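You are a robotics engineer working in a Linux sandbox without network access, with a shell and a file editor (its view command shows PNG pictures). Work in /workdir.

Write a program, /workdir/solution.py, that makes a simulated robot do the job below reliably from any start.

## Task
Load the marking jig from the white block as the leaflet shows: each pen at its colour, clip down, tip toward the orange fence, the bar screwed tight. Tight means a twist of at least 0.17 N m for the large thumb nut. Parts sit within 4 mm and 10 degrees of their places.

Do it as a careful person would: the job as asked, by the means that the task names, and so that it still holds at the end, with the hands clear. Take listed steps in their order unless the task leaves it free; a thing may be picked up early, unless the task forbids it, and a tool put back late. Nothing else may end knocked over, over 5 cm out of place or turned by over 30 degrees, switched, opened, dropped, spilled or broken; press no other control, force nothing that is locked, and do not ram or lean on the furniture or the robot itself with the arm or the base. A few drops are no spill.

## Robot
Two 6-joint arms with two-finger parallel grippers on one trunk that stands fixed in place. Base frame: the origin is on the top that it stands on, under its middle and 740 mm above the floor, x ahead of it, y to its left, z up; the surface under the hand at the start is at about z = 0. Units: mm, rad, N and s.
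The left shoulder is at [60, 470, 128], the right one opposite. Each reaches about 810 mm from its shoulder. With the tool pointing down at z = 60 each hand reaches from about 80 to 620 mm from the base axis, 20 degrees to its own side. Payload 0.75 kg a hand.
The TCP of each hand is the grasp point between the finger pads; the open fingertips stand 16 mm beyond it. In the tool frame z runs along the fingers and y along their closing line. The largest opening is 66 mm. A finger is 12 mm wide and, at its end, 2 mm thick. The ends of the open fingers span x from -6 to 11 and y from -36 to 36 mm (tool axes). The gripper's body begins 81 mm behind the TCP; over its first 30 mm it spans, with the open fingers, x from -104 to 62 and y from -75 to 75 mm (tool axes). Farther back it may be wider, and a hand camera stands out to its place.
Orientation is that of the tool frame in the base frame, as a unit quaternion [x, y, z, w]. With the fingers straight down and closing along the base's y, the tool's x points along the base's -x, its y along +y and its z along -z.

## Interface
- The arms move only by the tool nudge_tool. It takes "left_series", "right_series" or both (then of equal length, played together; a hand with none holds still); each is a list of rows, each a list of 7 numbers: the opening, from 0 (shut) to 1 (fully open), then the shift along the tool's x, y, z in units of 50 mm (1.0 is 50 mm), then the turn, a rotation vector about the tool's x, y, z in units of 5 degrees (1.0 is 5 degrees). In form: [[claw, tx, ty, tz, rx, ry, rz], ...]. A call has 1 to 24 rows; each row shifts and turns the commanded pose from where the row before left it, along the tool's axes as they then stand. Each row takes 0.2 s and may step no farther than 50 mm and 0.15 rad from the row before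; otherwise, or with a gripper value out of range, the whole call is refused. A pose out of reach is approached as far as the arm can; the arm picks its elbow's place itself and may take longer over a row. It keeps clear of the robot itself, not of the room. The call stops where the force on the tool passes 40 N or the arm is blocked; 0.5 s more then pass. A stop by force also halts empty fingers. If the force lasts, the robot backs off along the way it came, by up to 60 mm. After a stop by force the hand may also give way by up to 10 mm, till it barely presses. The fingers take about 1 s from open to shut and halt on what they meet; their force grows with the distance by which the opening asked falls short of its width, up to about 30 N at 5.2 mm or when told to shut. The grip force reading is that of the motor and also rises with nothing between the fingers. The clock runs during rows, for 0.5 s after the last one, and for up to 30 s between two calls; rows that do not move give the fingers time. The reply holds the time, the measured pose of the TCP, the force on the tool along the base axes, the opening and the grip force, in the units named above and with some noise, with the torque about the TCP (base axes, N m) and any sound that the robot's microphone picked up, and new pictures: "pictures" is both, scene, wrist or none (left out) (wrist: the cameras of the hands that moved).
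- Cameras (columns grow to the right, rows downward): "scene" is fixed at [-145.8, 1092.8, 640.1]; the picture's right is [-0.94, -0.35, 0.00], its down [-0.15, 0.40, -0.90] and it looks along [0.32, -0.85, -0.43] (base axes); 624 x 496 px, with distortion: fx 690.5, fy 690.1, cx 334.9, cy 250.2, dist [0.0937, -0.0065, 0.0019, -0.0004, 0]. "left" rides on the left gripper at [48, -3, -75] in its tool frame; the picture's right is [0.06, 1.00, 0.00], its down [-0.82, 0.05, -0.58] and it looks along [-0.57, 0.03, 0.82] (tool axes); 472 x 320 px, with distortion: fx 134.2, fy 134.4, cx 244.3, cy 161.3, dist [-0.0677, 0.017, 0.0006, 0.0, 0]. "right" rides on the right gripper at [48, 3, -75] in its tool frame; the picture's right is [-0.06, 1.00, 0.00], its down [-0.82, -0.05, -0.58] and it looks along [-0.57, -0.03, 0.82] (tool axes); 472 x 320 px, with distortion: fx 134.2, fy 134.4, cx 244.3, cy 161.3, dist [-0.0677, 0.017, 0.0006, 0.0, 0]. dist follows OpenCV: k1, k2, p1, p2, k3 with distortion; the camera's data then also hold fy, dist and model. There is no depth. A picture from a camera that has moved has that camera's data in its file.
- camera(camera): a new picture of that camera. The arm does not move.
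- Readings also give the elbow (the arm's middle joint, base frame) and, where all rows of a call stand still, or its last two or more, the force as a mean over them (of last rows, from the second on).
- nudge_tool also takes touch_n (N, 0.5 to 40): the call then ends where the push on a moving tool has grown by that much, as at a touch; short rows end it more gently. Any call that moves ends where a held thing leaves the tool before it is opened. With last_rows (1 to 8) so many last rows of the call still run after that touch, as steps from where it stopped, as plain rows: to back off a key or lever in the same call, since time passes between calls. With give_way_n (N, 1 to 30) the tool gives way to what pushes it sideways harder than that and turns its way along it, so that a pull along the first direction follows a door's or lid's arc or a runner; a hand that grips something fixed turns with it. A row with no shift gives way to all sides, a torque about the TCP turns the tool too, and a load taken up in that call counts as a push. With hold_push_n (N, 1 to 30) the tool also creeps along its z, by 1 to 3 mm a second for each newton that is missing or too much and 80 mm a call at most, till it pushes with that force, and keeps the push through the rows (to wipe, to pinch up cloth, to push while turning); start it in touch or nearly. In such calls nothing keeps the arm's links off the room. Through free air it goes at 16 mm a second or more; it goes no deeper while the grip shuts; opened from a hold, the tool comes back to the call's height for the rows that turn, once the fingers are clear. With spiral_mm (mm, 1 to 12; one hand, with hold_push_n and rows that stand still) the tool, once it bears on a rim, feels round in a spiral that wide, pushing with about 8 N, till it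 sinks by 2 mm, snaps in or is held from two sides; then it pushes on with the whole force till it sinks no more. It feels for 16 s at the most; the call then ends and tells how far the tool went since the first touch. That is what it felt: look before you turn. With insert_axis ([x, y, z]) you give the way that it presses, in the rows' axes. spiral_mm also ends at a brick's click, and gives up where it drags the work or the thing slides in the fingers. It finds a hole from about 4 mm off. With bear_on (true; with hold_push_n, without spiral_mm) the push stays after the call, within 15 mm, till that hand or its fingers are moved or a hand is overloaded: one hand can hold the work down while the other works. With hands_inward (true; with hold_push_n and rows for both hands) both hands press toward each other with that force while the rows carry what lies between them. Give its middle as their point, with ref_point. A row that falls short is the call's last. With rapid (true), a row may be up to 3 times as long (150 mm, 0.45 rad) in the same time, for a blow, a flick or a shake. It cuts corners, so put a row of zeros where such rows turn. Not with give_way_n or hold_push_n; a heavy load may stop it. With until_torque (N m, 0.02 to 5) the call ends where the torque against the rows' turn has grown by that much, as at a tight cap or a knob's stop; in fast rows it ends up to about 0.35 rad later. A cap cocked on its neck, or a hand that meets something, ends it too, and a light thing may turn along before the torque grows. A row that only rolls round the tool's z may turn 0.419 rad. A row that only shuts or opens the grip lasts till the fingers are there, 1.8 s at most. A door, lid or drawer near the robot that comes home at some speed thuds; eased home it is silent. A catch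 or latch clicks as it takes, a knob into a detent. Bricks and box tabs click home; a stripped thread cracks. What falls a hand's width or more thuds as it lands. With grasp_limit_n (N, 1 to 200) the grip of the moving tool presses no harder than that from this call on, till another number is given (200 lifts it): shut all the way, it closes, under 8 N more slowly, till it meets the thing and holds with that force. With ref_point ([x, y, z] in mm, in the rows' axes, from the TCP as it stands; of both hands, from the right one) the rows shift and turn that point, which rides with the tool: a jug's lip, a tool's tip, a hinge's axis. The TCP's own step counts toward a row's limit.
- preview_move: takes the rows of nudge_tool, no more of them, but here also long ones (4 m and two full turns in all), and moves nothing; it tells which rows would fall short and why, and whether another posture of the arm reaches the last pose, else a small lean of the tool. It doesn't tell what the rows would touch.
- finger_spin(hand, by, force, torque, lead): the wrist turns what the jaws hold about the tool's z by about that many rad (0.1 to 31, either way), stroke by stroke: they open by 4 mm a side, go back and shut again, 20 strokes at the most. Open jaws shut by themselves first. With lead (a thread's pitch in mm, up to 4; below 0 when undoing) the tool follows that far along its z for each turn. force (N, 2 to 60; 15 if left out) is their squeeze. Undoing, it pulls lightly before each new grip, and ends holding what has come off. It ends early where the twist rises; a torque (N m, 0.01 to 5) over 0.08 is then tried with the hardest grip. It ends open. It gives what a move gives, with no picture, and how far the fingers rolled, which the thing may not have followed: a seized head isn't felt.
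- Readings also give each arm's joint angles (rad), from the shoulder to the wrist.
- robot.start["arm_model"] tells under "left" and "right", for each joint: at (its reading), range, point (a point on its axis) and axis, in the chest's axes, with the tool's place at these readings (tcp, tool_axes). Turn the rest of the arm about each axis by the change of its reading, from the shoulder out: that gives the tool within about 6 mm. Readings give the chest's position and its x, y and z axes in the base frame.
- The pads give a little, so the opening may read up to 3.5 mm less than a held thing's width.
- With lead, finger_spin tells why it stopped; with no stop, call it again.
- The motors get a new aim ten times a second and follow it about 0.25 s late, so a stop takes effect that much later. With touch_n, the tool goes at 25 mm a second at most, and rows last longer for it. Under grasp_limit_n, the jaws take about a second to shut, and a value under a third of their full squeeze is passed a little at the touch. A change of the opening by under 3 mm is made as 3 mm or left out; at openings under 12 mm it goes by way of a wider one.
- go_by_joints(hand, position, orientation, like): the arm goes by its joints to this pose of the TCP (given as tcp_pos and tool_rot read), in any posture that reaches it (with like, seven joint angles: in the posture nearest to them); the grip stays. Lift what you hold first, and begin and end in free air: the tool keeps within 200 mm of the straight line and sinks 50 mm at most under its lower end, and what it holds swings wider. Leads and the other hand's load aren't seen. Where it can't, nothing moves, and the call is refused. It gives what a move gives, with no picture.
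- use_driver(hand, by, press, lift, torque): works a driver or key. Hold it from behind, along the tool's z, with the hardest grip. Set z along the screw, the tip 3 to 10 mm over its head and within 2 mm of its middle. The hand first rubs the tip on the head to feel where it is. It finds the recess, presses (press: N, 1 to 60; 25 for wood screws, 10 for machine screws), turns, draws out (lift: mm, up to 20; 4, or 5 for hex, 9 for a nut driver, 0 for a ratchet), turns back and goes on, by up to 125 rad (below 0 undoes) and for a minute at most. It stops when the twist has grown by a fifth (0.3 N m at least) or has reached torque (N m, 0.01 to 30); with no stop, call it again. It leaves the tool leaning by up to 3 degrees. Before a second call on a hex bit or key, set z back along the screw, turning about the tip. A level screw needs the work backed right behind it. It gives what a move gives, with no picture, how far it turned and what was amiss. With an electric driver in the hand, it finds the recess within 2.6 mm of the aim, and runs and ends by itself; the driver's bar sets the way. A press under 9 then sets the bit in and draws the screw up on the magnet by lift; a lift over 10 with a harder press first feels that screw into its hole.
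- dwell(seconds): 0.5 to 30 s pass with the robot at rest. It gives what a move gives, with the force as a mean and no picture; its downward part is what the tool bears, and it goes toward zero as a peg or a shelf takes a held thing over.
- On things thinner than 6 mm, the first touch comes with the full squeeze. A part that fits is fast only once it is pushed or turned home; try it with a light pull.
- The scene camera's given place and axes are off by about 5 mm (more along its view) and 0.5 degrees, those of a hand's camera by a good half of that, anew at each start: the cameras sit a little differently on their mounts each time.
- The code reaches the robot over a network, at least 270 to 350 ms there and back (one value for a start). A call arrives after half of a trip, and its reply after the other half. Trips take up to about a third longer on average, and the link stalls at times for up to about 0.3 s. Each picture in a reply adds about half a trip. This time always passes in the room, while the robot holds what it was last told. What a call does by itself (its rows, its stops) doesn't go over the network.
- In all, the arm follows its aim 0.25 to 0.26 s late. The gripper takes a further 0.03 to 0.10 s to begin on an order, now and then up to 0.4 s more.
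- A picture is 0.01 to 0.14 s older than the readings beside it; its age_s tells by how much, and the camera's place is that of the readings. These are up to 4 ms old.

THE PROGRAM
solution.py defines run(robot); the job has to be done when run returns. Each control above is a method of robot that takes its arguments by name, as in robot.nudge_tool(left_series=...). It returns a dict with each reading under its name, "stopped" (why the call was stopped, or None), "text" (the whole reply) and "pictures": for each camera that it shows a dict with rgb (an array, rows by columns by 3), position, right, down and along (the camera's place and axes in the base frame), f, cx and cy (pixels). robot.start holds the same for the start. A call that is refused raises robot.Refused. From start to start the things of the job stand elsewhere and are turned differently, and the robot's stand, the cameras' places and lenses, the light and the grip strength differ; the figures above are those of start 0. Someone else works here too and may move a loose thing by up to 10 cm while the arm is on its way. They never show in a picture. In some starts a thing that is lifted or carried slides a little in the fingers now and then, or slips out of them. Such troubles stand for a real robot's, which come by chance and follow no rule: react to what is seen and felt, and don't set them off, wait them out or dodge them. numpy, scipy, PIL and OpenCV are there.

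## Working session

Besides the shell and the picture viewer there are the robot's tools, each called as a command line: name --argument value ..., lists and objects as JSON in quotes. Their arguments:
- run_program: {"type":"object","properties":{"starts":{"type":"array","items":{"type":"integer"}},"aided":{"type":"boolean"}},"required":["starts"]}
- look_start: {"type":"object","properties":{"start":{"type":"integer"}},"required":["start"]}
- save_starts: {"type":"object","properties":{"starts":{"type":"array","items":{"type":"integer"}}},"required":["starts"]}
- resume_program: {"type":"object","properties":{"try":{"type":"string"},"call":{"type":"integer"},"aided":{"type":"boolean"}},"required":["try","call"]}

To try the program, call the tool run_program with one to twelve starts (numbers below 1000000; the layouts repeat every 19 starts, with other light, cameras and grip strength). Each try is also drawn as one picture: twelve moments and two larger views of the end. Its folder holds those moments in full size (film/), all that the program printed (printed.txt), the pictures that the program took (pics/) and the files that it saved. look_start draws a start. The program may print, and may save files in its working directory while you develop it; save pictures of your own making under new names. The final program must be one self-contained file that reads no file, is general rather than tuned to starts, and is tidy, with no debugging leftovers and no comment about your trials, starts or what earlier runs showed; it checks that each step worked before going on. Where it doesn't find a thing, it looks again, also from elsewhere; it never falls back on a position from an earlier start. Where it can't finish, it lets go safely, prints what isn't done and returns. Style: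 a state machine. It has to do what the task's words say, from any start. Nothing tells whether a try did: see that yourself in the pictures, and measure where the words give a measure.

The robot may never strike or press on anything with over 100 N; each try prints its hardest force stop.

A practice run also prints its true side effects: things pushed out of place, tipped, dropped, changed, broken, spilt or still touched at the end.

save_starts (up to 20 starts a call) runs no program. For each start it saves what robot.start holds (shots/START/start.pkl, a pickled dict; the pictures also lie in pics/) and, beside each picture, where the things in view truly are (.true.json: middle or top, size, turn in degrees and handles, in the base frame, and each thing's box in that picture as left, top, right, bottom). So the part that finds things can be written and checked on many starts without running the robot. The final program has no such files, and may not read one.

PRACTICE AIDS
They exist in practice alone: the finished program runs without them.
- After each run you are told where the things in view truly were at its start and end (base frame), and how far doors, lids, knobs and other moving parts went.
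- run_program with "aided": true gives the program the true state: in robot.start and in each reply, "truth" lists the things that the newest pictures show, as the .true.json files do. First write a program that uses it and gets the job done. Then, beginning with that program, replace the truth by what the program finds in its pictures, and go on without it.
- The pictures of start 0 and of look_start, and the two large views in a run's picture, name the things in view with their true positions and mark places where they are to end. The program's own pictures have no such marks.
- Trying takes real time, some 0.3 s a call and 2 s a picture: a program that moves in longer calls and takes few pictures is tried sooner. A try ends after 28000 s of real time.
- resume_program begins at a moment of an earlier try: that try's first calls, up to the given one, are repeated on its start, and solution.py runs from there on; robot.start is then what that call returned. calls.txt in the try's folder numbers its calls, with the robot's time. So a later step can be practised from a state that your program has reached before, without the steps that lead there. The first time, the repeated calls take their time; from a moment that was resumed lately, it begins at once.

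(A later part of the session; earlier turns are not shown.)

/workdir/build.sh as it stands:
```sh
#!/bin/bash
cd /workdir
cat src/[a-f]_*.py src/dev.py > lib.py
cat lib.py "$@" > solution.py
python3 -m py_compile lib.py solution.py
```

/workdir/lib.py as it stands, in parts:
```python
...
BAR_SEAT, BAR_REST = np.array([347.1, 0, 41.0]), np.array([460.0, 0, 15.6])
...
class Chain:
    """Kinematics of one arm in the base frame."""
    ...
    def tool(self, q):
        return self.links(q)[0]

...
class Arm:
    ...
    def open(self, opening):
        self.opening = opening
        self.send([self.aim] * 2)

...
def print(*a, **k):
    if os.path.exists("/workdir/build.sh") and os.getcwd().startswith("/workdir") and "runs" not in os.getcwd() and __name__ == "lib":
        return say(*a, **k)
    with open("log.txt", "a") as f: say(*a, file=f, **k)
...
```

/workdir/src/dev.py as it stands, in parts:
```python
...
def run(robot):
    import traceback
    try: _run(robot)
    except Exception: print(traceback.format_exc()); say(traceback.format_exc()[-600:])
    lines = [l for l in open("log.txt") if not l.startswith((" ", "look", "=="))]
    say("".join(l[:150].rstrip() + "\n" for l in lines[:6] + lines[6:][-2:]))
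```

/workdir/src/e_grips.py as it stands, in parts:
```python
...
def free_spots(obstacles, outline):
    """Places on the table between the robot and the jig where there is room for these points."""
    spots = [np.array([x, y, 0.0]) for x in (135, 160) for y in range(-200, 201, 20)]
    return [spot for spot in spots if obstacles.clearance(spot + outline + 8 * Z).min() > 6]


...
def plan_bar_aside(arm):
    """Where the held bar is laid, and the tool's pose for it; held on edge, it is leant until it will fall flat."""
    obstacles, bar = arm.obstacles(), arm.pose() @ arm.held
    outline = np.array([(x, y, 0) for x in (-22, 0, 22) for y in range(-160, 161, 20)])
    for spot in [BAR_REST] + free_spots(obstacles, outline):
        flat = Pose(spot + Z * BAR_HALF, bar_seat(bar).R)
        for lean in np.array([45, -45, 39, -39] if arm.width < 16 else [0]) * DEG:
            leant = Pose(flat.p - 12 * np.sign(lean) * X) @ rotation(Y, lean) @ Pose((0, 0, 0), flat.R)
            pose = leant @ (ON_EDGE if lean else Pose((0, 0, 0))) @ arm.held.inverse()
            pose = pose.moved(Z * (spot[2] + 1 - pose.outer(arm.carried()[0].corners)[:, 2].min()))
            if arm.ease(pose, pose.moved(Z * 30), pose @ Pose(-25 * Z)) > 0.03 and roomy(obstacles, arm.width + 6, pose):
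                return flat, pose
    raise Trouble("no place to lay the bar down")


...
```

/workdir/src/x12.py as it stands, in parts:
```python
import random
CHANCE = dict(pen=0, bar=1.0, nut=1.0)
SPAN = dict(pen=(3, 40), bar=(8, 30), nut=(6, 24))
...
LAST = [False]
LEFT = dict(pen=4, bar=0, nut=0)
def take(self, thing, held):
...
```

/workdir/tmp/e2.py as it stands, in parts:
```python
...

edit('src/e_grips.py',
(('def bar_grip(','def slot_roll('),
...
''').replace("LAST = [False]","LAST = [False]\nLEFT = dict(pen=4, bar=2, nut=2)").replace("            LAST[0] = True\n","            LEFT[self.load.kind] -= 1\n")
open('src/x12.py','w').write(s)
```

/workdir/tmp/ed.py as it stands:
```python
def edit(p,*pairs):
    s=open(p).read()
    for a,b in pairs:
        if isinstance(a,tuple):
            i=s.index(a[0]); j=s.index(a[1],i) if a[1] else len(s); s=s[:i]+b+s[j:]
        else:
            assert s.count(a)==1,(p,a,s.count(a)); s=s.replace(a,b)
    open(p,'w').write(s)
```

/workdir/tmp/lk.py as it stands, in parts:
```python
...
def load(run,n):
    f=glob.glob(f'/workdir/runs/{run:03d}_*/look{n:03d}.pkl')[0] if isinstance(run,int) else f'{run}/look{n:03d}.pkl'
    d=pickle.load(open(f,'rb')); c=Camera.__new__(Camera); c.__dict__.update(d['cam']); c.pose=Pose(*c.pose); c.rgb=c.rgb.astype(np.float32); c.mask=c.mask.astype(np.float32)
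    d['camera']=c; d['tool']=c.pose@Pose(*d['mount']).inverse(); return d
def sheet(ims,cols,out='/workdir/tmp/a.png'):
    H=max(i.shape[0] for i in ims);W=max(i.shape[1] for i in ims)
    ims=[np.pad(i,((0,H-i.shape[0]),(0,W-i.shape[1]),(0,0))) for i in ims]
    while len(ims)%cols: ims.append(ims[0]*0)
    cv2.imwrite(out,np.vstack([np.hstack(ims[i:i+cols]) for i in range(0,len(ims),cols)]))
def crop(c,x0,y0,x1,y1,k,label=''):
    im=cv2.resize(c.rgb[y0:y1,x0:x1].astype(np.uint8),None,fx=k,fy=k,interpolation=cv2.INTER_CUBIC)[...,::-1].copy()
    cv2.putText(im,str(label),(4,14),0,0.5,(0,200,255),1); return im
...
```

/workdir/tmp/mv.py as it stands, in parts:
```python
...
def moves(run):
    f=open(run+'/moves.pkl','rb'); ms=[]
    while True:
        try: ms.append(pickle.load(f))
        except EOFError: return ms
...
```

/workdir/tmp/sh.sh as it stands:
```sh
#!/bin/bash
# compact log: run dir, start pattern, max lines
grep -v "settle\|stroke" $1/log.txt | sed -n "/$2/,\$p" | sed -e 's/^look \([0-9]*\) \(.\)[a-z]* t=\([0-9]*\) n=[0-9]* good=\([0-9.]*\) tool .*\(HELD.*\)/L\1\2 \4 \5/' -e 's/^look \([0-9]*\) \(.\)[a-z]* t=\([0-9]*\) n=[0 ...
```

```bash
cd /workdir && tmp/sh.sh runs/029_start83 lift_bar 50 | sed 's/| seat [^|]*//g'; python3 - <<'E'
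import pickle, numpy as np
np.set_printoptions(precision=2,suppress=True,linewidth=200)
f=open('runs/029_start83/moves.pkl','rb'); ms=[]
try:
    while 1: ms.append(pickle.load(f))
except EOFError: pass
import sys; sys.path.insert(0,'/workdir')
from lib import *
for m in ms:
    if 965<m['t']<1060 and m['side']=='right': print(m['t'], m['q'], (m['aim']-m['q']).round(3), Chain('right').tool(m['q']).p.round(), m['w'], m['F'], m['text'][-200:].replace('\n',' ') if 'reach' in m['text'] else '')
E
```

```text
== lift_bar t 935.6 |L11r 0.85| bar [457.98 -46.02 18.6 ] False 131 0.48| bar [456.36 -38.13 21.49] False 127 0.5| bar [451.71 -32.38 20.98] True 116 0.98| bar [451.69 -32.3 21.01] True 116 0.98|L12r 0.90| bar [456.81 -43.87 18.56] False 54 0.39|L13l 0.80| bar [457.56 -43.94 21.39] False 54 0.46| bar plan right (np.float64(1.0), 0, 0.5235987755982988, 0.0) 36|L14r 0.74| bar [451.45 -32.35 21.66] True 131 0.98| bar [455.13 -31.93 17.91] False 145 0.66
== put_bar_aside t 996.7 |put_bar_aside: the right hand fell short of its aim
== recover t 1015.1 
== put_bar_aside t 1017.4 |put_bar_aside: the right hand fell short of its aim
== recover t 1023.9 
== put_bar_aside t 1026.3 
== lift_bar t 1037.8 |L15l 0.89| bar [162.67 176.35 5.7 ] False 176 1.0| bar [162.67 176.35 5.7 ] False 176 1.0| bar [172.05 182.41 9.93] True 88 0.74| bar [169.11 182.17 9.97] True 91 0.52|L16l 0.87| bar [162.55 176.35 6.57] False 144 1.0| bar shift 0.0| bar [162.55 176.36 6.57] False 144 1.0| bar plan right (np.float64(1.0), 0, 0.5235987755982988, 0.0) 36|L17r 0.59| bar [162.24 176.35 6.5 ] False 137 1.0| bar [168.18 176.39 10.02] True 129 0.22
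== lay_bar t 1082.4 |L18r 0.90 HELD bar [ 0.15 -0.87 -0.24] tilt 0 yaw -90.0|L19r 0.89 HELD bar [-0.8 0.09 0.88] tilt 0 yaw -90.0| watch [-0.06 0. 0.03 -2.07 -0.01 0.03] 0.61 at [347.12 -1.46 69.85]|L20l 0.54| watch 1.5 0.46 at [347.16 -0.9 69.75]| bar height 0.5 [-0.4, 0.2, 2.6]|L21r 0.84| bar seat [-0.35 -0.47 1.26 -0.3 -0.02 -0.03] 92 0.66
== lift_nut t 1115.6 |L22r 0.94| nut plan [ 201.78 -177.84 7.5 ] [0. 0. 1.] right True [ 0. 0. -1.] [-1. 0. 0.] 44|L23r 0.92| nut shift [-0.06 0.02 0. ]|L24r 0.74|
981.7 [0.71 0.68 1.16 0.45 1.04 1.96] [ 0.   -0.   -0.02  0.    0.    0.01] [452. -35.  69.] 36.3 [-7.0, -6.2, 0.9] 
986.6 [0.71 0.73 1.2  0.47 0.97 1.93] [ 0.   -0.01 -0.    0.01 -0.   -0.01] [453. -35.  33.] 36.3 [1.4, 0.2, 2.1] 
987.9 [0.71 0.71 1.2  0.48 0.96 1.91] [ 0.   -0.04 -0.02 -0.    0.01  0.01] [454. -32.  43.] 36.3 [8.0, 6.5, -2.7] 
989.1 [0.71 0.71 1.21 0.48 0.96 1.92] [ 0.    0.   -0.01 -0.    0.01  0.01] [449. -35.  35.] 36.3 [1.3, 0.3, 2.6] 
990.4 [0.71 0.72 1.2  0.48 0.97 1.92] [-0.   -0.01 -0.01 -0.   -0.    0.  ] [450. -35.  33.] 36.3 [-5.9, -5.3, 0.6] 
991.7 [0.71 0.72 1.2  0.48 0.96 1.92] [-0.   -0.01 -0.02 -0.   -0.    0.  ] [453. -33.  35.] 36.3 [-7.4, -5.4, -0.1] 
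993.4 [0.71 0.72 1.2  0.48 0.96 1.92] [-0.   -0.01 -0.01 -0.   -0.    0.  ] [453. -33.  35.] 11.4 [-5.6, -4.8, 0.5] 
996.7 [0.71 0.66 1.09 0.43 1.13 2.  ] [-0.   -0.06 -0.01  0.    0.    0.01] [453. -34. 100.] 11.4 [-0.1, 0.5, -5.4] 
999.1 [0.71 0.65 1.03 0.41 1.19 2.03] [-0.   -0.06 -0.01  0.    0.    0.01] [453. -34. 121.] 11.4 [0.6, 0.2, -6.5] 
1006.0 [ 1.2   0.48  0.83 -0.41  1.25 -0.03] [ 0.   -0.06 -0.01 -0.01 -0.01 -0.  ] [341.  52. 291.] 11.4 [0.7, 0.1, -5.7] 
1011.7 [ 1.55  0.75  1.03 -0.78  0.9  -2.2 ] [ 0.   -0.01 -0.01 -0.01 -0.   -0.01] [183. 168. 110.] 11.4 [-0.4, 1.0, 0.7] 
1014.0 [ 1.63  0.83  1.08 -0.86  0.81 -2.74] [ 0.01 -0.01  0.   -0.01 -0.01 -0.04] [130. 179.  51.] 11.4 [0.1, -3.0, 0.6] 
1019.9 [ 1.63  0.8   1.06 -0.81  0.85 -2.8 ] [ 0.   -0.06 -0.02 -0.01  0.    0.  ] [130. 177.  72.] 11.4 [0.7, 0.1, -6.4] 
1021.7 [ 1.63  0.91  0.92 -0.81  0.86 -2.85] [ 0.01 -0.   -0.02 -0.01 -0.   -0.01] [129. 197.  50.] 11.4 [2.0, -13.2, -0.6] 
1022.8 [ 1.63  0.91  0.92 -0.81  0.86 -2.85] [ 0.01  0.04  0.01 -0.05 -0.05  0.06] [129. 198.  50.] 11.4 [1.9, -11.5, -1.4] 
1028.8 [ 1.63  0.89  0.9  -0.78  0.89 -2.9 ] [ 0.   -0.06 -0.02 -0.    0.01 -0.01] [128. 196.  71.] 11.4 [-0.4, -0.1, -5.3] 
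1031.0 [ 1.59  0.83  1.08 -0.86  0.77 -2.81] [-0.   -0.06  0.01 -0.01 -0.01  0.01] [151. 181.  52.] 11.4 [-0.2, 13.2, -4.0] 
1033.7 [ 1.59  0.87  1.1  -0.92  0.73 -2.74] [-0.   -0.01  0.   -0.   -0.01  0.  ] [152. 181.  23.] 11.4 [-1.4, 2.0, 5.2] 
1035.1 [ 1.59  0.87  1.1  -0.92  0.73 -2.73] [-0.   -0.01  0.    0.   -0.01  0.  ] [154. 181.  24.] 18.0 [0.3, -2.9, 6.2] 
1037.8 [ 1.62  0.8   1.18 -0.92  0.74 -2.71] [ 0.   -0.05  0.   -0.01  0.    0.  ] [138. 169.  44.] 18.3 [-0.5, 10.3, -3.1] 
1044.7 [ 1.04  0.1   1.5  -0.4   1.33 -0.85] [-0.01 -0.04  0.01  0.   -0.    0.01] [ 344. -136.  233.] 18.3 [3.8, 6.7, 2.1] 
1049.3 [ 0.59 -0.44  1.76  0.01  1.77  0.58] [-0.   -0.02 -0.   -0.    0.01  0.01] [ 247. -343.  302.] 18.3 [4.3, 2.8, 3.8] 
```

```bash
cd /workdir && python3 - <<'E'
import sys; sys.path.insert(0,'tmp')
from ed import edit
edit('src/e_grips.py', ("    for spot in [BAR_REST] + free_spots(obstacles, outline):", "    for spot in [BAR_REST] + sorted(free_spots(obstacles, outline), key=lambda spot: (-spot[0], abs(spot[1] - bar.p[1]))):"))
edit('src/x12.py', ("LEFT = dict(pen=4, bar=0, nut=0)", "LEFT = dict(pen=2, bar=1, nut=2)"), ("CHANCE = dict(pen=0,", "CHANCE = dict(pen=0.2,"))
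edit('src/dev.py', ("lines[:6] + lines[6:][-2:]", "[l for l in lines if 'slipped out' not in l][:7] + lines[7:][-1:]"))
E
./build.sh src/x12.py
```

```text
(no output)
```

run_program --starts '[84,85,86,87,88,89]' --aided true

```text
start 84: the program ran to its end; ended at 1629 s after 730 calls; force stops 0; side effects: none; picture: runs/030_start84/film.png
truly, at the start (base frame, mm): thick pen middle [251.0, 231.0, 76.0], turned 8.0 degrees; thick pen middle [209.0, 280.0, 76.0], turned -14.0 degrees; thick pen middle [335.0, 230.0, 76.0], turned 20.0 degrees; thick pen middle [335.0, 279.0, 76.0], turned 0.0 degrees; thick pen middle [209.0, 231.0, 76.0], turned -6.0 degrees; thick pen middle [251.0, 279.0, 76.0], turned 12.0 degrees; thick pen middle [377.0, 232.0, 76.0], turned -18.0 degrees; thick pen middle [293.0, 231.0, 76.0], turned 5.0 degrees; thick pen middle [377.0, 278.0, 76.0], turned 16.0 degrees; thick pen middle [293.0, 279.0, 76.0], turned -9.0 degrees; clamp bar middle [378.0, 17.0, 15.0], turned 95.0 degrees; large thumb nut middle [355.0, -283.0, 8.0], turned -174.0 degrees; large thumb nut middle [184.0, -273.0, 8.0], turned -99.0 degrees; leaflet middle [550.0, 23.0, 133.0], turned -88.0 degrees; ink refill middle [304.0, -386.0, 52.0], turned -90.0 degrees; ink refill middle [254.0, -386.0, 52.0], turned -90.0 degrees
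truly, at the end (base frame, mm): thick pen middle [263.0, 117.0, 27.0], turned 90.0 degrees; thick pen middle [263.0, 65.0, 27.0], turned 90.0 degrees; thick pen middle [262.0, 91.0, 27.0], turned 90.0 degrees; thick pen middle [263.0, 13.0, 27.0], turned -90.0 degrees; thick pen middle [264.0, 39.0, 27.0], turned 90.0 degrees; thick pen middle [262.0, -39.0, 27.0], turned 90.0 degrees; thick pen middle [263.0, -13.0, 27.0], turned -90.0 degrees; thick pen middle [261.0, -65.0, 27.0], turned -90.0 degrees; thick pen middle [262.0, -117.0, 27.0], turned -90.0 degrees; thick pen middle [261.0, -91.0, 27.0], turned 90.0 degrees; clamp bar middle [297.0, 0.0, 41.0], turned 90.0 degrees; large thumb nut middle [297.0, -147.0, 55.0], turned 167.0 degrees; large thumb nut middle [297.0, 147.0, 55.0], turned 142.0 degrees; ink refill middle [304.0, -386.0, 52.0], turned -90.0 degrees; pen grip middle [205.0, -445.0, 33.0], turned -80.0 degrees; pen grip middle [255.0, -445.0, 33.0], turned -60.0 degrees
lay_pen: TEST DROP blue row 11 at [318. 189. 170.] [-0.58  0.34 -0.74] w 0.0
lay_pen: TEST DROP red row 2 at [394. 278. 176.] [ 0.01  0.   -1.  ] w 0.0
lay_bar: TEST DROP bar row 1 at [349.   0.  75.] [-0.   -0.01  1.  ] w 0.0
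set_nut: TEST DROP nut row 2 at [ 347. -147.   86.] [-0.  0.  1.] w 0.0
hand_nut_over: TEST DROP nut row 7 at [ 210. -142.   56.] [0.01 0.01 1.  ] w 0.0
The jig is loaded.
The jig is loaded.

start 85: the program ran to its end; ended at 1601 s after 728 calls; force stops 0; side effects: none; picture: runs/030_start85/film.png
truly, at the start (base frame, mm): thick pen middle [301.0, 231.0, 76.0], turned 8.0 degrees; thick pen middle [259.0, 280.0, 76.0], turned -14.0 degrees; thick pen middle [385.0, 230.0, 76.0], turned 20.0 degrees; thick pen middle [385.0, 279.0, 76.0], turned 0.0 degrees; thick pen middle [259.0, 231.0, 76.0], turned -6.0 degrees; thick pen middle [301.0, 279.0, 76.0], turned 12.0 degrees; thick pen middle [427.0, 232.0, 76.0], turned -18.0 degrees; thick pen middle [343.0, 231.0, 76.0], turned 5.0 degrees; thick pen middle [427.0, 278.0, 76.0], turned 16.0 degrees; thick pen middle [343.0, 279.0, 76.0], turned -9.0 degrees; clamp bar middle [460.0, 0.0, 22.0], turned -90.0 degrees; large thumb nut middle [120.0, -136.0, 8.0], turned 171.0 degrees; large thumb nut middle [135.0, -292.0, 8.0], turned -152.0 degrees; leaflet middle [588.0, -17.0, 133.0], turned -91.0 degrees; ink refill middle [304.0, -386.0, 52.0], turned -90.0 degrees; ink refill middle [254.0, -386.0, 52.0], turned -90.0 degrees
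truly, at the end (base frame, mm): thick pen middle [314.0, 117.0, 27.0], turned -90.0 degrees; thick pen middle [311.0, 65.0, 27.0], turned 90.0 degrees; thick pen middle [312.0, 91.0, 27.0], turned -90.0 degrees; thick pen middle [313.0, 13.0, 27.0], turned -90.0 degrees; thick pen middle [312.0, 39.0, 27.0], turned 90.0 degrees; thick pen middle [313.0, -39.0, 27.0], turned 90.0 degrees; thick pen middle [313.0, -13.0, 27.0], turned -90.0 degrees; thick pen middle [312.0, -65.0, 27.0], turned -90.0 degrees; thick pen middle [311.0, -117.0, 27.0], turned -90.0 degrees; thick pen middle [314.0, -91.0, 27.0], turned -90.0 degrees; clamp bar middle [347.0, 0.0, 41.0], turned -90.0 degrees; large thumb nut middle [347.0, 147.0, 55.0], turned 7.0 degrees; large thumb nut middle [347.0, -147.0, 55.0], turned 152.0 degrees; ink refill middle [254.0, -386.0, 52.0], turned -90.0 degrees; ink refill middle [304.0, -386.0, 52.0], turned -90.0 degrees; ink refill middle [354.0, -386.0, 52.0], turned -90.0 degrees
lift_pen: TEST DROP blue row 5 at [260. 280. 111.] [ 0.    0.01 -1.  ] w 10.6
lay_pen: TEST DROP red row 17 at [291. 163. 112.] [-0.51  0.78 -0.36] w 0.0
lay_bar: TEST DROP bar row 2 at [347.  -1.  67.] [-0.    0.01  1.  ] w 0.0
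set_nut: TEST DROP nut row 4 at [ 347. -147.   76.] [0. 0. 1.] w 0.0
hand_nut_over: TEST DROP nut row 3 at [ 120. -133.   60.] [-0.    0.01  1.  ] w 0.0
The jig is loaded.
The jig is loaded.

start 86: the program ran to its end; ended at 1180 s after 515 calls; force stops 0; side effects: none; picture: runs/030_start86/film.png
truly, at the start (base frame, mm): thick pen middle [301.0, 281.0, 76.0], turned 8.0 degrees; thick pen middle [259.0, 330.0, 76.0], turned -14.0 degrees; thick pen middle [385.0, 280.0, 76.0], turned 20.0 degrees; thick pen middle [385.0, 329.0, 76.0], turned 0.0 degrees; thick pen middle [259.0, 281.0, 76.0], turned -6.0 degrees; thick pen middle [301.0, 329.0, 76.0], turned 12.0 degrees; thick pen middle [427.0, 282.0, 76.0], turned -18.0 degrees; thick pen middle [343.0, 281.0, 76.0], turned 5.0 degrees; thick pen middle [427.0, 328.0, 76.0], turned 16.0 degrees; thick pen middle [343.0, 329.0, 76.0], turned -9.0 degrees; clamp bar middle [495.0, -64.0, 6.0], turned 90.0 degrees; large thumb nut middle [107.0, 93.0, 8.0], turned -113.0 degrees; large thumb nut middle [420.0, 100.0, 8.0], turned -38.0 degrees; pen grip middle [405.0, -395.0, 33.0], turned -70.0 degrees; pen grip middle [355.0, -395.0, 33.0], turned -90.0 degrees; ink refill middle [404.0, -336.0, 52.0], turned -90.0 degrees
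truly, at the end (base frame, mm): thick pen middle [313.0, 167.0, 27.0], turned -90.0 degrees; thick pen middle [313.0, 115.0, 27.0], turned 90.0 degrees; thick pen middle [312.0, 141.0, 27.0], turned 90.0 degrees; thick pen middle [312.0, 63.0, 27.0], turned 90.0 degrees; thick pen middle [313.0, 89.0, 27.0], turned 90.0 degrees; thick pen middle [314.0, 11.0, 27.0], turned 90.0 degrees; thick pen middle [313.0, 37.0, 27.0], turned -90.0 degrees; thick pen middle [310.0, -13.0, 30.0], turned 86.0 degrees; thick pen middle [345.0, -41.0, 31.0], turned -138.0 degrees; thick pen middle [312.0, -67.0, 27.0], turned 90.0 degrees; clamp bar middle [495.0, -64.0, 6.0], turned 90.0 degrees; large thumb nut middle [107.0, 93.0, 8.0], turned -113.0 degrees; large thumb nut middle [420.0, 100.0, 8.0], turned -38.0 degrees; ink refill middle [254.0, -336.0, 52.0], turned -90.0 degrees; ink refill middle [304.0, -336.0, 52.0], turned -90.0 degrees; ink refill middle [354.0, -336.0, 52.0], turned -90.0 degrees
lay_pen: TEST DROP grey row 19 at [363. -53.  86.] [ 0.96  0.19 -0.2 ] w 0.0
lift_stray: no grip for the grey pen at [522. 176.   8.]
lift_stray: no grip for the grey pen at [522. 176.   8.]
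lift_stray: no grip for the grey pen at [522. 176.   8.]
lift_stray: no grip for the grey pen at [522. 176.   8.]
lift_stray: no grip for the grey pen at [522. 176.   8.]
lift_stray: no grip for the grey pen at [522. 176.   8.]
Not done: slot 9, the bar, the right nut, the left nut

start 87: the program ran to its end; ended at 1794 s after 794 calls; force stops 0; side effects: none; picture: runs/030_start87/film.png
truly, at the start (base frame, mm): thick pen middle [301.0, 231.0, 76.0], turned 8.0 degrees; thick pen middle [259.0, 280.0, 76.0], turned -14.0 degrees; thick pen middle [385.0, 230.0, 76.0], turned 20.0 degrees; thick pen middle [385.0, 279.0, 76.0], turned 0.0 degrees; thick pen middle [259.0, 231.0, 76.0], turned -6.0 degrees; thick pen middle [301.0, 279.0, 76.0], turned 12.0 degrees; thick pen middle [427.0, 232.0, 76.0], turned -18.0 degrees; thick pen middle [343.0, 231.0, 76.0], turned 5.0 degrees; thick pen middle [427.0, 278.0, 76.0], turned 16.0 degrees; thick pen middle [343.0, 279.0, 76.0], turned -9.0 degrees; clamp bar middle [460.0, 0.0, 22.0], turned -90.0 degrees; large thumb nut middle [166.0, 106.0, 8.0], turned 107.0 degrees; large thumb nut middle [411.0, -169.0, 8.0], turned -38.0 degrees; pen grip middle [405.0, -445.0, 33.0], turned -70.0 degrees; ink refill middle [404.0, -386.0, 52.0], turned -90.0 degrees; pen grip middle [355.0, -445.0, 33.0], turned -90.0 degrees
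truly, at the end (base frame, mm): thick pen middle [313.0, 117.0, 27.0], turned 90.0 degrees; thick pen middle [313.0, 65.0, 27.0], turned 90.0 degrees; thick pen middle [313.0, 91.0, 27.0], turned 90.0 degrees; thick pen middle [312.0, 13.0, 27.0], turned -90.0 degrees; thick pen middle [313.0, 39.0, 27.0], turned 90.0 degrees; thick pen middle [312.0, -39.0, 27.0], turned 90.0 degrees; thick pen middle [314.0, -13.0, 27.0], turned 90.0 degrees; thick pen middle [312.0, -65.0, 27.0], turned -90.0 degrees; thick pen middle [311.0, -117.0, 27.0], turned 90.0 degrees; thick pen middle [314.0, -117.0, 39.0], turned -93.0 degrees; clamp bar middle [460.0, 0.0, 22.0], turned -90.0 degrees; large thumb nut middle [166.0, 106.0, 8.0], turned 107.0 degrees; large thumb nut middle [411.0, -169.0, 8.0], turned -38.0 degrees; ink refill middle [304.0, -386.0, 52.0], turned -90.0 degrees; ink refill middle [354.0, -386.0, 52.0], turned -90.0 degrees; leaflet middle [615.0, 104.0, 133.0], turned -91.0 degrees
lay_pen: TEST DROP green row 0 at [311. -39.  37.] [ 1. -0.  0.] w 0.0
lay_pen: TEST DROP grey row 1 at [ 308. -115.   53.] [1.   0.01 0.01] w 0.0
lift_stray: the right fingers shut to 0.0 mm instead of 12.0
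lift_stray: the right fingers shut to 0.0 mm instead of 12.0
lift_stray: the place of the grey pen is not clear
lift_stray: the left fingers shut to 0.0 mm instead of 12.0
lift_stray: the grey pen is not where it was seen
Not done: slot 9, the bar, the right nut, the left nut

start 88: the program ran to its end; ended at 1615 s after 771 calls; force stops 0; side effects: none; picture: runs/030_start88/film.png
truly, at the start (base frame, mm): thick pen middle [251.0, 231.0, 76.0], turned 8.0 degrees; thick pen middle [209.0, 280.0, 76.0], turned -14.0 degrees; thick pen middle [335.0, 230.0, 76.0], turned 20.0 degrees; thick pen middle [335.0, 279.0, 76.0], turned 0.0 degrees; thick pen middle [209.0, 231.0, 76.0], turned -6.0 degrees; thick pen middle [251.0, 279.0, 76.0], turned 12.0 degrees; thick pen middle [377.0, 232.0, 76.0], turned -18.0 degrees; thick pen middle [293.0, 231.0, 76.0], turned 5.0 degrees; thick pen middle [377.0, 278.0, 76.0], turned 16.0 degrees; thick pen middle [293.0, 279.0, 76.0], turned -9.0 degrees; clamp bar middle [429.0, -112.0, 22.0], turned -91.0 degrees; large thumb nut middle [15.0, -86.0, 8.0], turned -17.0 degrees; large thumb nut middle [104.0, 39.0, 8.0], turned -96.0 degrees; pen grip middle [355.0, -445.0, 33.0], turned -70.0 degrees; ink refill middle [354.0, -386.0, 52.0], turned -90.0 degrees; pen grip middle [305.0, -445.0, 33.0], turned -90.0 degrees
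truly, at the end (base frame, mm): thick pen middle [263.0, 117.0, 27.0], turned 90.0 degrees; thick pen middle [264.0, 65.0, 27.0], turned 90.0 degrees; thick pen middle [259.0, 91.0, 27.0], turned 90.0 degrees; thick pen middle [263.0, 13.0, 27.0], turned -90.0 degrees; thick pen middle [263.0, 39.0, 27.0], turned -90.0 degrees; thick pen middle [263.0, -39.0, 27.0], turned -90.0 degrees; thick pen middle [261.0, -13.0, 27.0], turned -90.0 degrees; thick pen middle [262.0, -65.0, 27.0], turned -90.0 degrees; thick pen middle [264.0, -117.0, 27.0], turned -90.0 degrees; thick pen middle [262.0, -91.0, 27.0], turned -90.0 degrees; clamp bar middle [377.0, -5.0, 10.0], turned -89.0 degrees; large thumb nut middle [15.0, -86.0, 8.0], turned -17.0 degrees; large thumb nut middle [104.0, 39.0, 8.0], turned -96.0 degrees; ink refill middle [204.0, -386.0, 52.0], turned -90.0 degrees; ink refill middle [254.0, -386.0, 52.0], turned -90.0 degrees; ink refill middle [304.0, -386.0, 52.0], turned -90.0 degrees
lay_pen: TEST DROP blue row 4 at [325. 140. 169.] [ 0.58  0.81 -0.11] w 0.0
lay_pen: TEST DROP green row 0 at [429. 228. 134.] [ 0.   -0.01 -1.  ] w 0.0
lay_bar: TEST DROP bar row 7 at [346.  -1.  86.] [-0.  0.  1.] w 0.0
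lift_bar: the bar's place is not clear
lift_bar: the bar is not where it was seen
lift_bar: the bar is not where it was seen
lift_bar: the bar is not where it was seen
Not done: the bar, the right nut, the left nut

start 89: the program ran to its end; ended at 1473 s after 680 calls; force stops 0; side effects: none; picture: runs/030_start89/film.png
truly, at the start (base frame, mm): thick pen middle [301.0, 231.0, 76.0], turned 8.0 degrees; thick pen middle [259.0, 280.0, 76.0], turned -14.0 degrees; thick pen middle [385.0, 230.0, 76.0], turned 20.0 degrees; thick pen middle [385.0, 279.0, 76.0], turned 0.0 degrees; thick pen middle [259.0, 231.0, 76.0], turned -6.0 degrees; thick pen middle [301.0, 279.0, 76.0], turned 12.0 degrees; thick pen middle [427.0, 232.0, 76.0], turned -18.0 degrees; thick pen middle [343.0, 231.0, 76.0], turned 5.0 degrees; thick pen middle [427.0, 279.0, 76.0], turned 16.0 degrees; thick pen middle [343.0, 280.0, 76.0], turned -9.0 degrees; clamp bar middle [460.0, 0.0, 22.0], turned -90.0 degrees; large thumb nut middle [449.0, -262.0, 8.0], turned 58.0 degrees; large thumb nut middle [91.0, -237.0, 8.0], turned 84.0 degrees; leaflet middle [606.0, -22.0, 133.0], turned -88.0 degrees; ink refill middle [304.0, -386.0, 52.0], turned -90.0 degrees; ink refill middle [254.0, -386.0, 52.0], turned -90.0 degrees
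truly, at the end (base frame, mm): thick pen middle [314.0, 117.0, 27.0], turned 90.0 degrees; thick pen middle [312.0, 65.0, 27.0], turned 90.0 degrees; thick pen middle [314.0, 91.0, 27.0], turned 90.0 degrees; thick pen middle [313.0, 13.0, 27.0], turned 90.0 degrees; thick pen middle [312.0, 39.0, 27.0], turned 90.0 degrees; thick pen middle [313.0, -39.0, 27.0], turned -90.0 degrees; thick pen middle [313.0, -13.0, 27.0], turned -90.0 degrees; thick pen middle [312.0, -65.0, 27.0], turned -90.0 degrees; thick pen middle [310.0, -117.0, 27.0], turned 90.0 degrees; thick pen middle [313.0, -91.0, 27.0], turned 90.0 degrees; clamp bar middle [425.0, 2.0, 6.0], turned -91.0 degrees; large thumb nut middle [449.0, -262.0, 8.0], turned 58.0 degrees; large thumb nut middle [91.0, -237.0, 8.0], turned 84.0 degrees; ink refill middle [304.0, -386.0, 52.0], turned -90.0 degrees; ink refill middle [354.0, -386.0, 52.0], turned -90.0 degrees; pen grip middle [255.0, -445.0, 33.0], turned -80.0 degrees
lay_bar: TEST DROP bar row 2 at [428.   1.  87.] [0.01 0.01 1.  ] w 0.0
drag_bar: the bar had to be dragged clear
lift_bar: the bar is not where it was seen
lift_bar: the bar is not where it was seen
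lift_bar: the bar is not where it was seen
lift_bar: the bar is not where it was seen
lift_bar: the bar is not where it was seen
Not done: the bar, the right nut, the left nut
```

```bash
cd /workdir; for s in 88 89; do echo "#### $s"; tmp/sh.sh runs/030_start$s "TEST DROP bar" 75 | sed 's/| seat [^|]*//g'; done
```

```text
#### 88
lay_bar: TEST DROP bar row 7 at [346. -1. 86.] [-0. 0. 1.] w 0.0
== recover t 1041.4 |the bar has slipped out of the right hand
== survey t 1051.7 |L113r 0.80|L114r 0.71|L115l 0.77|L116l 0.84| bar [426.45 -4.91 5.75] False 103 0.33| survey [('nut', array([ 66., -86., 8.])), ('nut', array([ 478., -296., 8.])), ('nut', array([157., 35., 8.])), ('bar', array([421., -6., 20.]))] [516
== check_pens t 1075.1 |L117l 0.80|L118l 0.80|L119l 0.82
== lift_bar t 1100.4 |L120l 0.79| bar [428.7 0.02 5.55] False 114 0.5| bar [428.69 0.02 5.55] False 114 0.5| bar [430.91 -5.04 10.01] True 42 0.69| bar [430.16 -4.96 10.05] True 68 0.51|L121l 0.60| bar [429.46 -6.29 5.15] False 146 0.52|L122r 0.56| bar [428.82 -6.29 5.15] False 142 0.53| bar plan right (np.float64(1.0), 0, 0.5235987755982988, 0.0) 36|L123r 0.67| bar [429.74 -4.83 13.11] True 140 0.26| bar [428.65 -5.23 4.91] False 157 0.78| bar plan right (np.float64(1.0), -148, 0.5235987755982988, 0.0) 36|L124r 0.66| bar [427.68 -5.27 5.45] False 81 0.72| bar [425.3 -4.79 9.99] True 40 1.0| bar plan right (np.float64(1.0), 0, 0.5235987755982988, 0.0) 30|L125r 0.60| bar [428.95 -4.69 10.08] True 135 0.27| bar [429.19 -4.84 5. ] False 157 0.54|lift_bar: the bar's place is not clear
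== recover t 1152.6 
== lift_bar t 1164.6 |L126l 0.76| bar [428.43 0.39 5.48] False 119 0.64| bar [428.42 0.29 5.5 ] False 119 0.64| bar [429.76 -5.16 10.08] True 109 0.31| bar [429.79 -5.25 10.09] True 110 0.32|L127l 0.55| bar [428.89 0.2 4.83] False 139 0.63|L128r 0.57| bar [428.65 0.02 5.17] False 135 0.45|lift_bar: the bar is not where it was seen
== recover t 1187.5 
== survey t 1198.0 |L129r 0.81|L130r 0.72|L131l 0.76|L132l 0.81| bar [428.29 -4.79 5.71] False 120 0.55| survey [('nut', array([ 66., -86., 8.])), ('nut', array([ 478., -296., 8.])), ('nut', array([157., 35., 8.])), ('bar', array([427., -6., 20.]))] [515
== lift_bar t 1222.2 |L133l 0.78| bar [428.76 0.18 5.52] False 116 0.77| bar [428.76 0.18 5.52] False 116 0.77| bar [430.02 -5.13 10.08] True 110 0.34| bar [430.02 -5.13 10.08] True 110 0.34|L134l 0.57|
#### 89
lay_bar: TEST DROP bar row 2 at [428. 1. 87.] [0.01 0.01 1. ] w 0.0
== recover t 862.9 |the bar has slipped out of the right hand
== survey t 873.0 |L92r 0.81|L93r 0.72|L94l 0.74|L95l 0.79| bar [416.2 1.32 5.46] False 75 0.88| survey [('nut', array([ 94., -236., 8.])), ('nut', array([ 449., -262., 8.])), ('bar', array([416., 1., 6.]))] [504.02 -32.79 -3.73]
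== check_pens t 896.9 |L96l 0.86|L97l 0.86
== lift_bar t 916.9 |L98l 0.80| bar [416.37 0.84 5.87] False 110 1.0| bar [416.37 0.84 5.87] False 110 1.0| bar [425.56 -2.85 10.02] True 105 0.22| bar [425.57 -2.83 10.02] True 105 0.21|L99l 0.81| bar [416.71 0.83 6.26] False 138 0.96| bar shift 0.0| bar [416.71 0.83 6.26] False 138 0.96| bar plan left (np.float64(-1.0), 148, 0.3490658503988659, 0.0) 30|L100l 0.81| bar [416.79 0.93 5.97] False 78 0.78| bar [420.14 -0.29 9.81] True 64 0.53
== drag_bar t 956.1 |drag_bar: the bar had to be dragged clear
== recover t 962.1 
== lift_bar t 972.0 |L101l 0.83| bar [424.84 1.57 5.76] False 92 0.87| bar [424.86 1.56 5.77] False 94 0.86| bar [420.53 -2.75 10.04] True 104 0.49| bar [427.85 -2.93 10.05] True 90 0.23|L102l 0.77| bar [425.07 1.67 6.12] False 131 0.81| bar shift 0.0| bar [425.06 1.69 6.11] False 131 0.81| bar plan right (np.float64(1.0), -148, 0.5235987755982988, 0.0) 30|L103r 0.68| bar [427.86 1.71 5.88] False 78 0.33| bar [431.04 1.95 9.99] True 73 0.4|lift_bar: the bar is not where it was seen
== recover t 1000.5 
== survey t 1012.0 |L104r 0.84|L105r 0.73|L106l 0.74|L107l 0.82| bar [422.46 0.24 5.8 ] False 35 0.8| survey [('nut', array([ 94., -236., 8.])), ('nut', array([ 449., -262., 8.])), ('bar', array([422., 0., 6.]))] [507.77 -24.85 0.03]
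== lift_bar t 1037.9 |L108l 0.83| bar [424.83 1.71 5.78] False 93 0.84| bar [424.84 1.69 5.79] False 94 0.85| bar [420.56 -2.51 10.04] True 105 0.48| bar [420.77 -2.57 9.98] True 107 0.5|L109l 0.72| bar [428.27 1.67 6.03] False 137 0.64| bar shift 0.0| bar [428.26 1.62 6.09] False 138 0.64| bar plan right (np.float64(1.0), -148, 0.5235987755982988, 0.0) 36|L110r 0.71|
```

```bash
cd /workdir && python3 - <<'E'
import sys; sys.path.insert(0,'tmp')
from lk import *
ims=[]
for s,n in ((88,120),(88,121),(88,123),(88,124),(89,102),(89,103)):
    d=load(f'runs/030_start{s}',n); c=d['camera']; c.rgb=255*(c.rgb/255)**0.7
    ims.append(crop(c,80,0,400,220,2,f'{s} {n}')); print([t for t in d['truth'] if 'bar' in t['name']])
sheet(ims,3)
E
```

```text
[{'name': 'clamp bar', 'centre': array([425.,  -5.,  10.]), 'size': [320.0, 20.0, 12.0], 'yaw': -90.0, 'tilt': 90, 'foot_top_z': [0.0, 20.0]}]
[{'name': 'clamp bar', 'centre': array([425.,  -5.,  10.]), 'size': [320.0, 20.0, 12.0], 'yaw': -90.0, 'tilt': 90, 'foot_top_z': [0.0, 20.0]}]
[{'name': 'clamp bar', 'centre': array([425.,  -5.,  10.]), 'size': [320.0, 20.0, 12.0], 'yaw': -90.0, 'tilt': 90, 'foot_top_z': [0.0, 20.0]}]
[{'name': 'clamp bar', 'centre': array([425.,  -5.,  10.]), 'size': [320.0, 20.0, 12.0], 'yaw': -90.0, 'tilt': 90, 'foot_top_z': [0.0, 20.0]}]
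[{'name': 'clamp bar', 'centre': array([425.,   2.,   6.]), 'size': [320.0, 20.0, 12.0], 'yaw': -91.0, 'tilt': 180, 'foot_top_z': [0.0, 12.0]}]
[{'name': 'clamp bar', 'centre': array([425.,   2.,   6.]), 'size': [320.0, 20.0, 12.0], 'yaw': -91.0, 'tilt': 180, 'foot_top_z': [0.0, 12.0]}]
```

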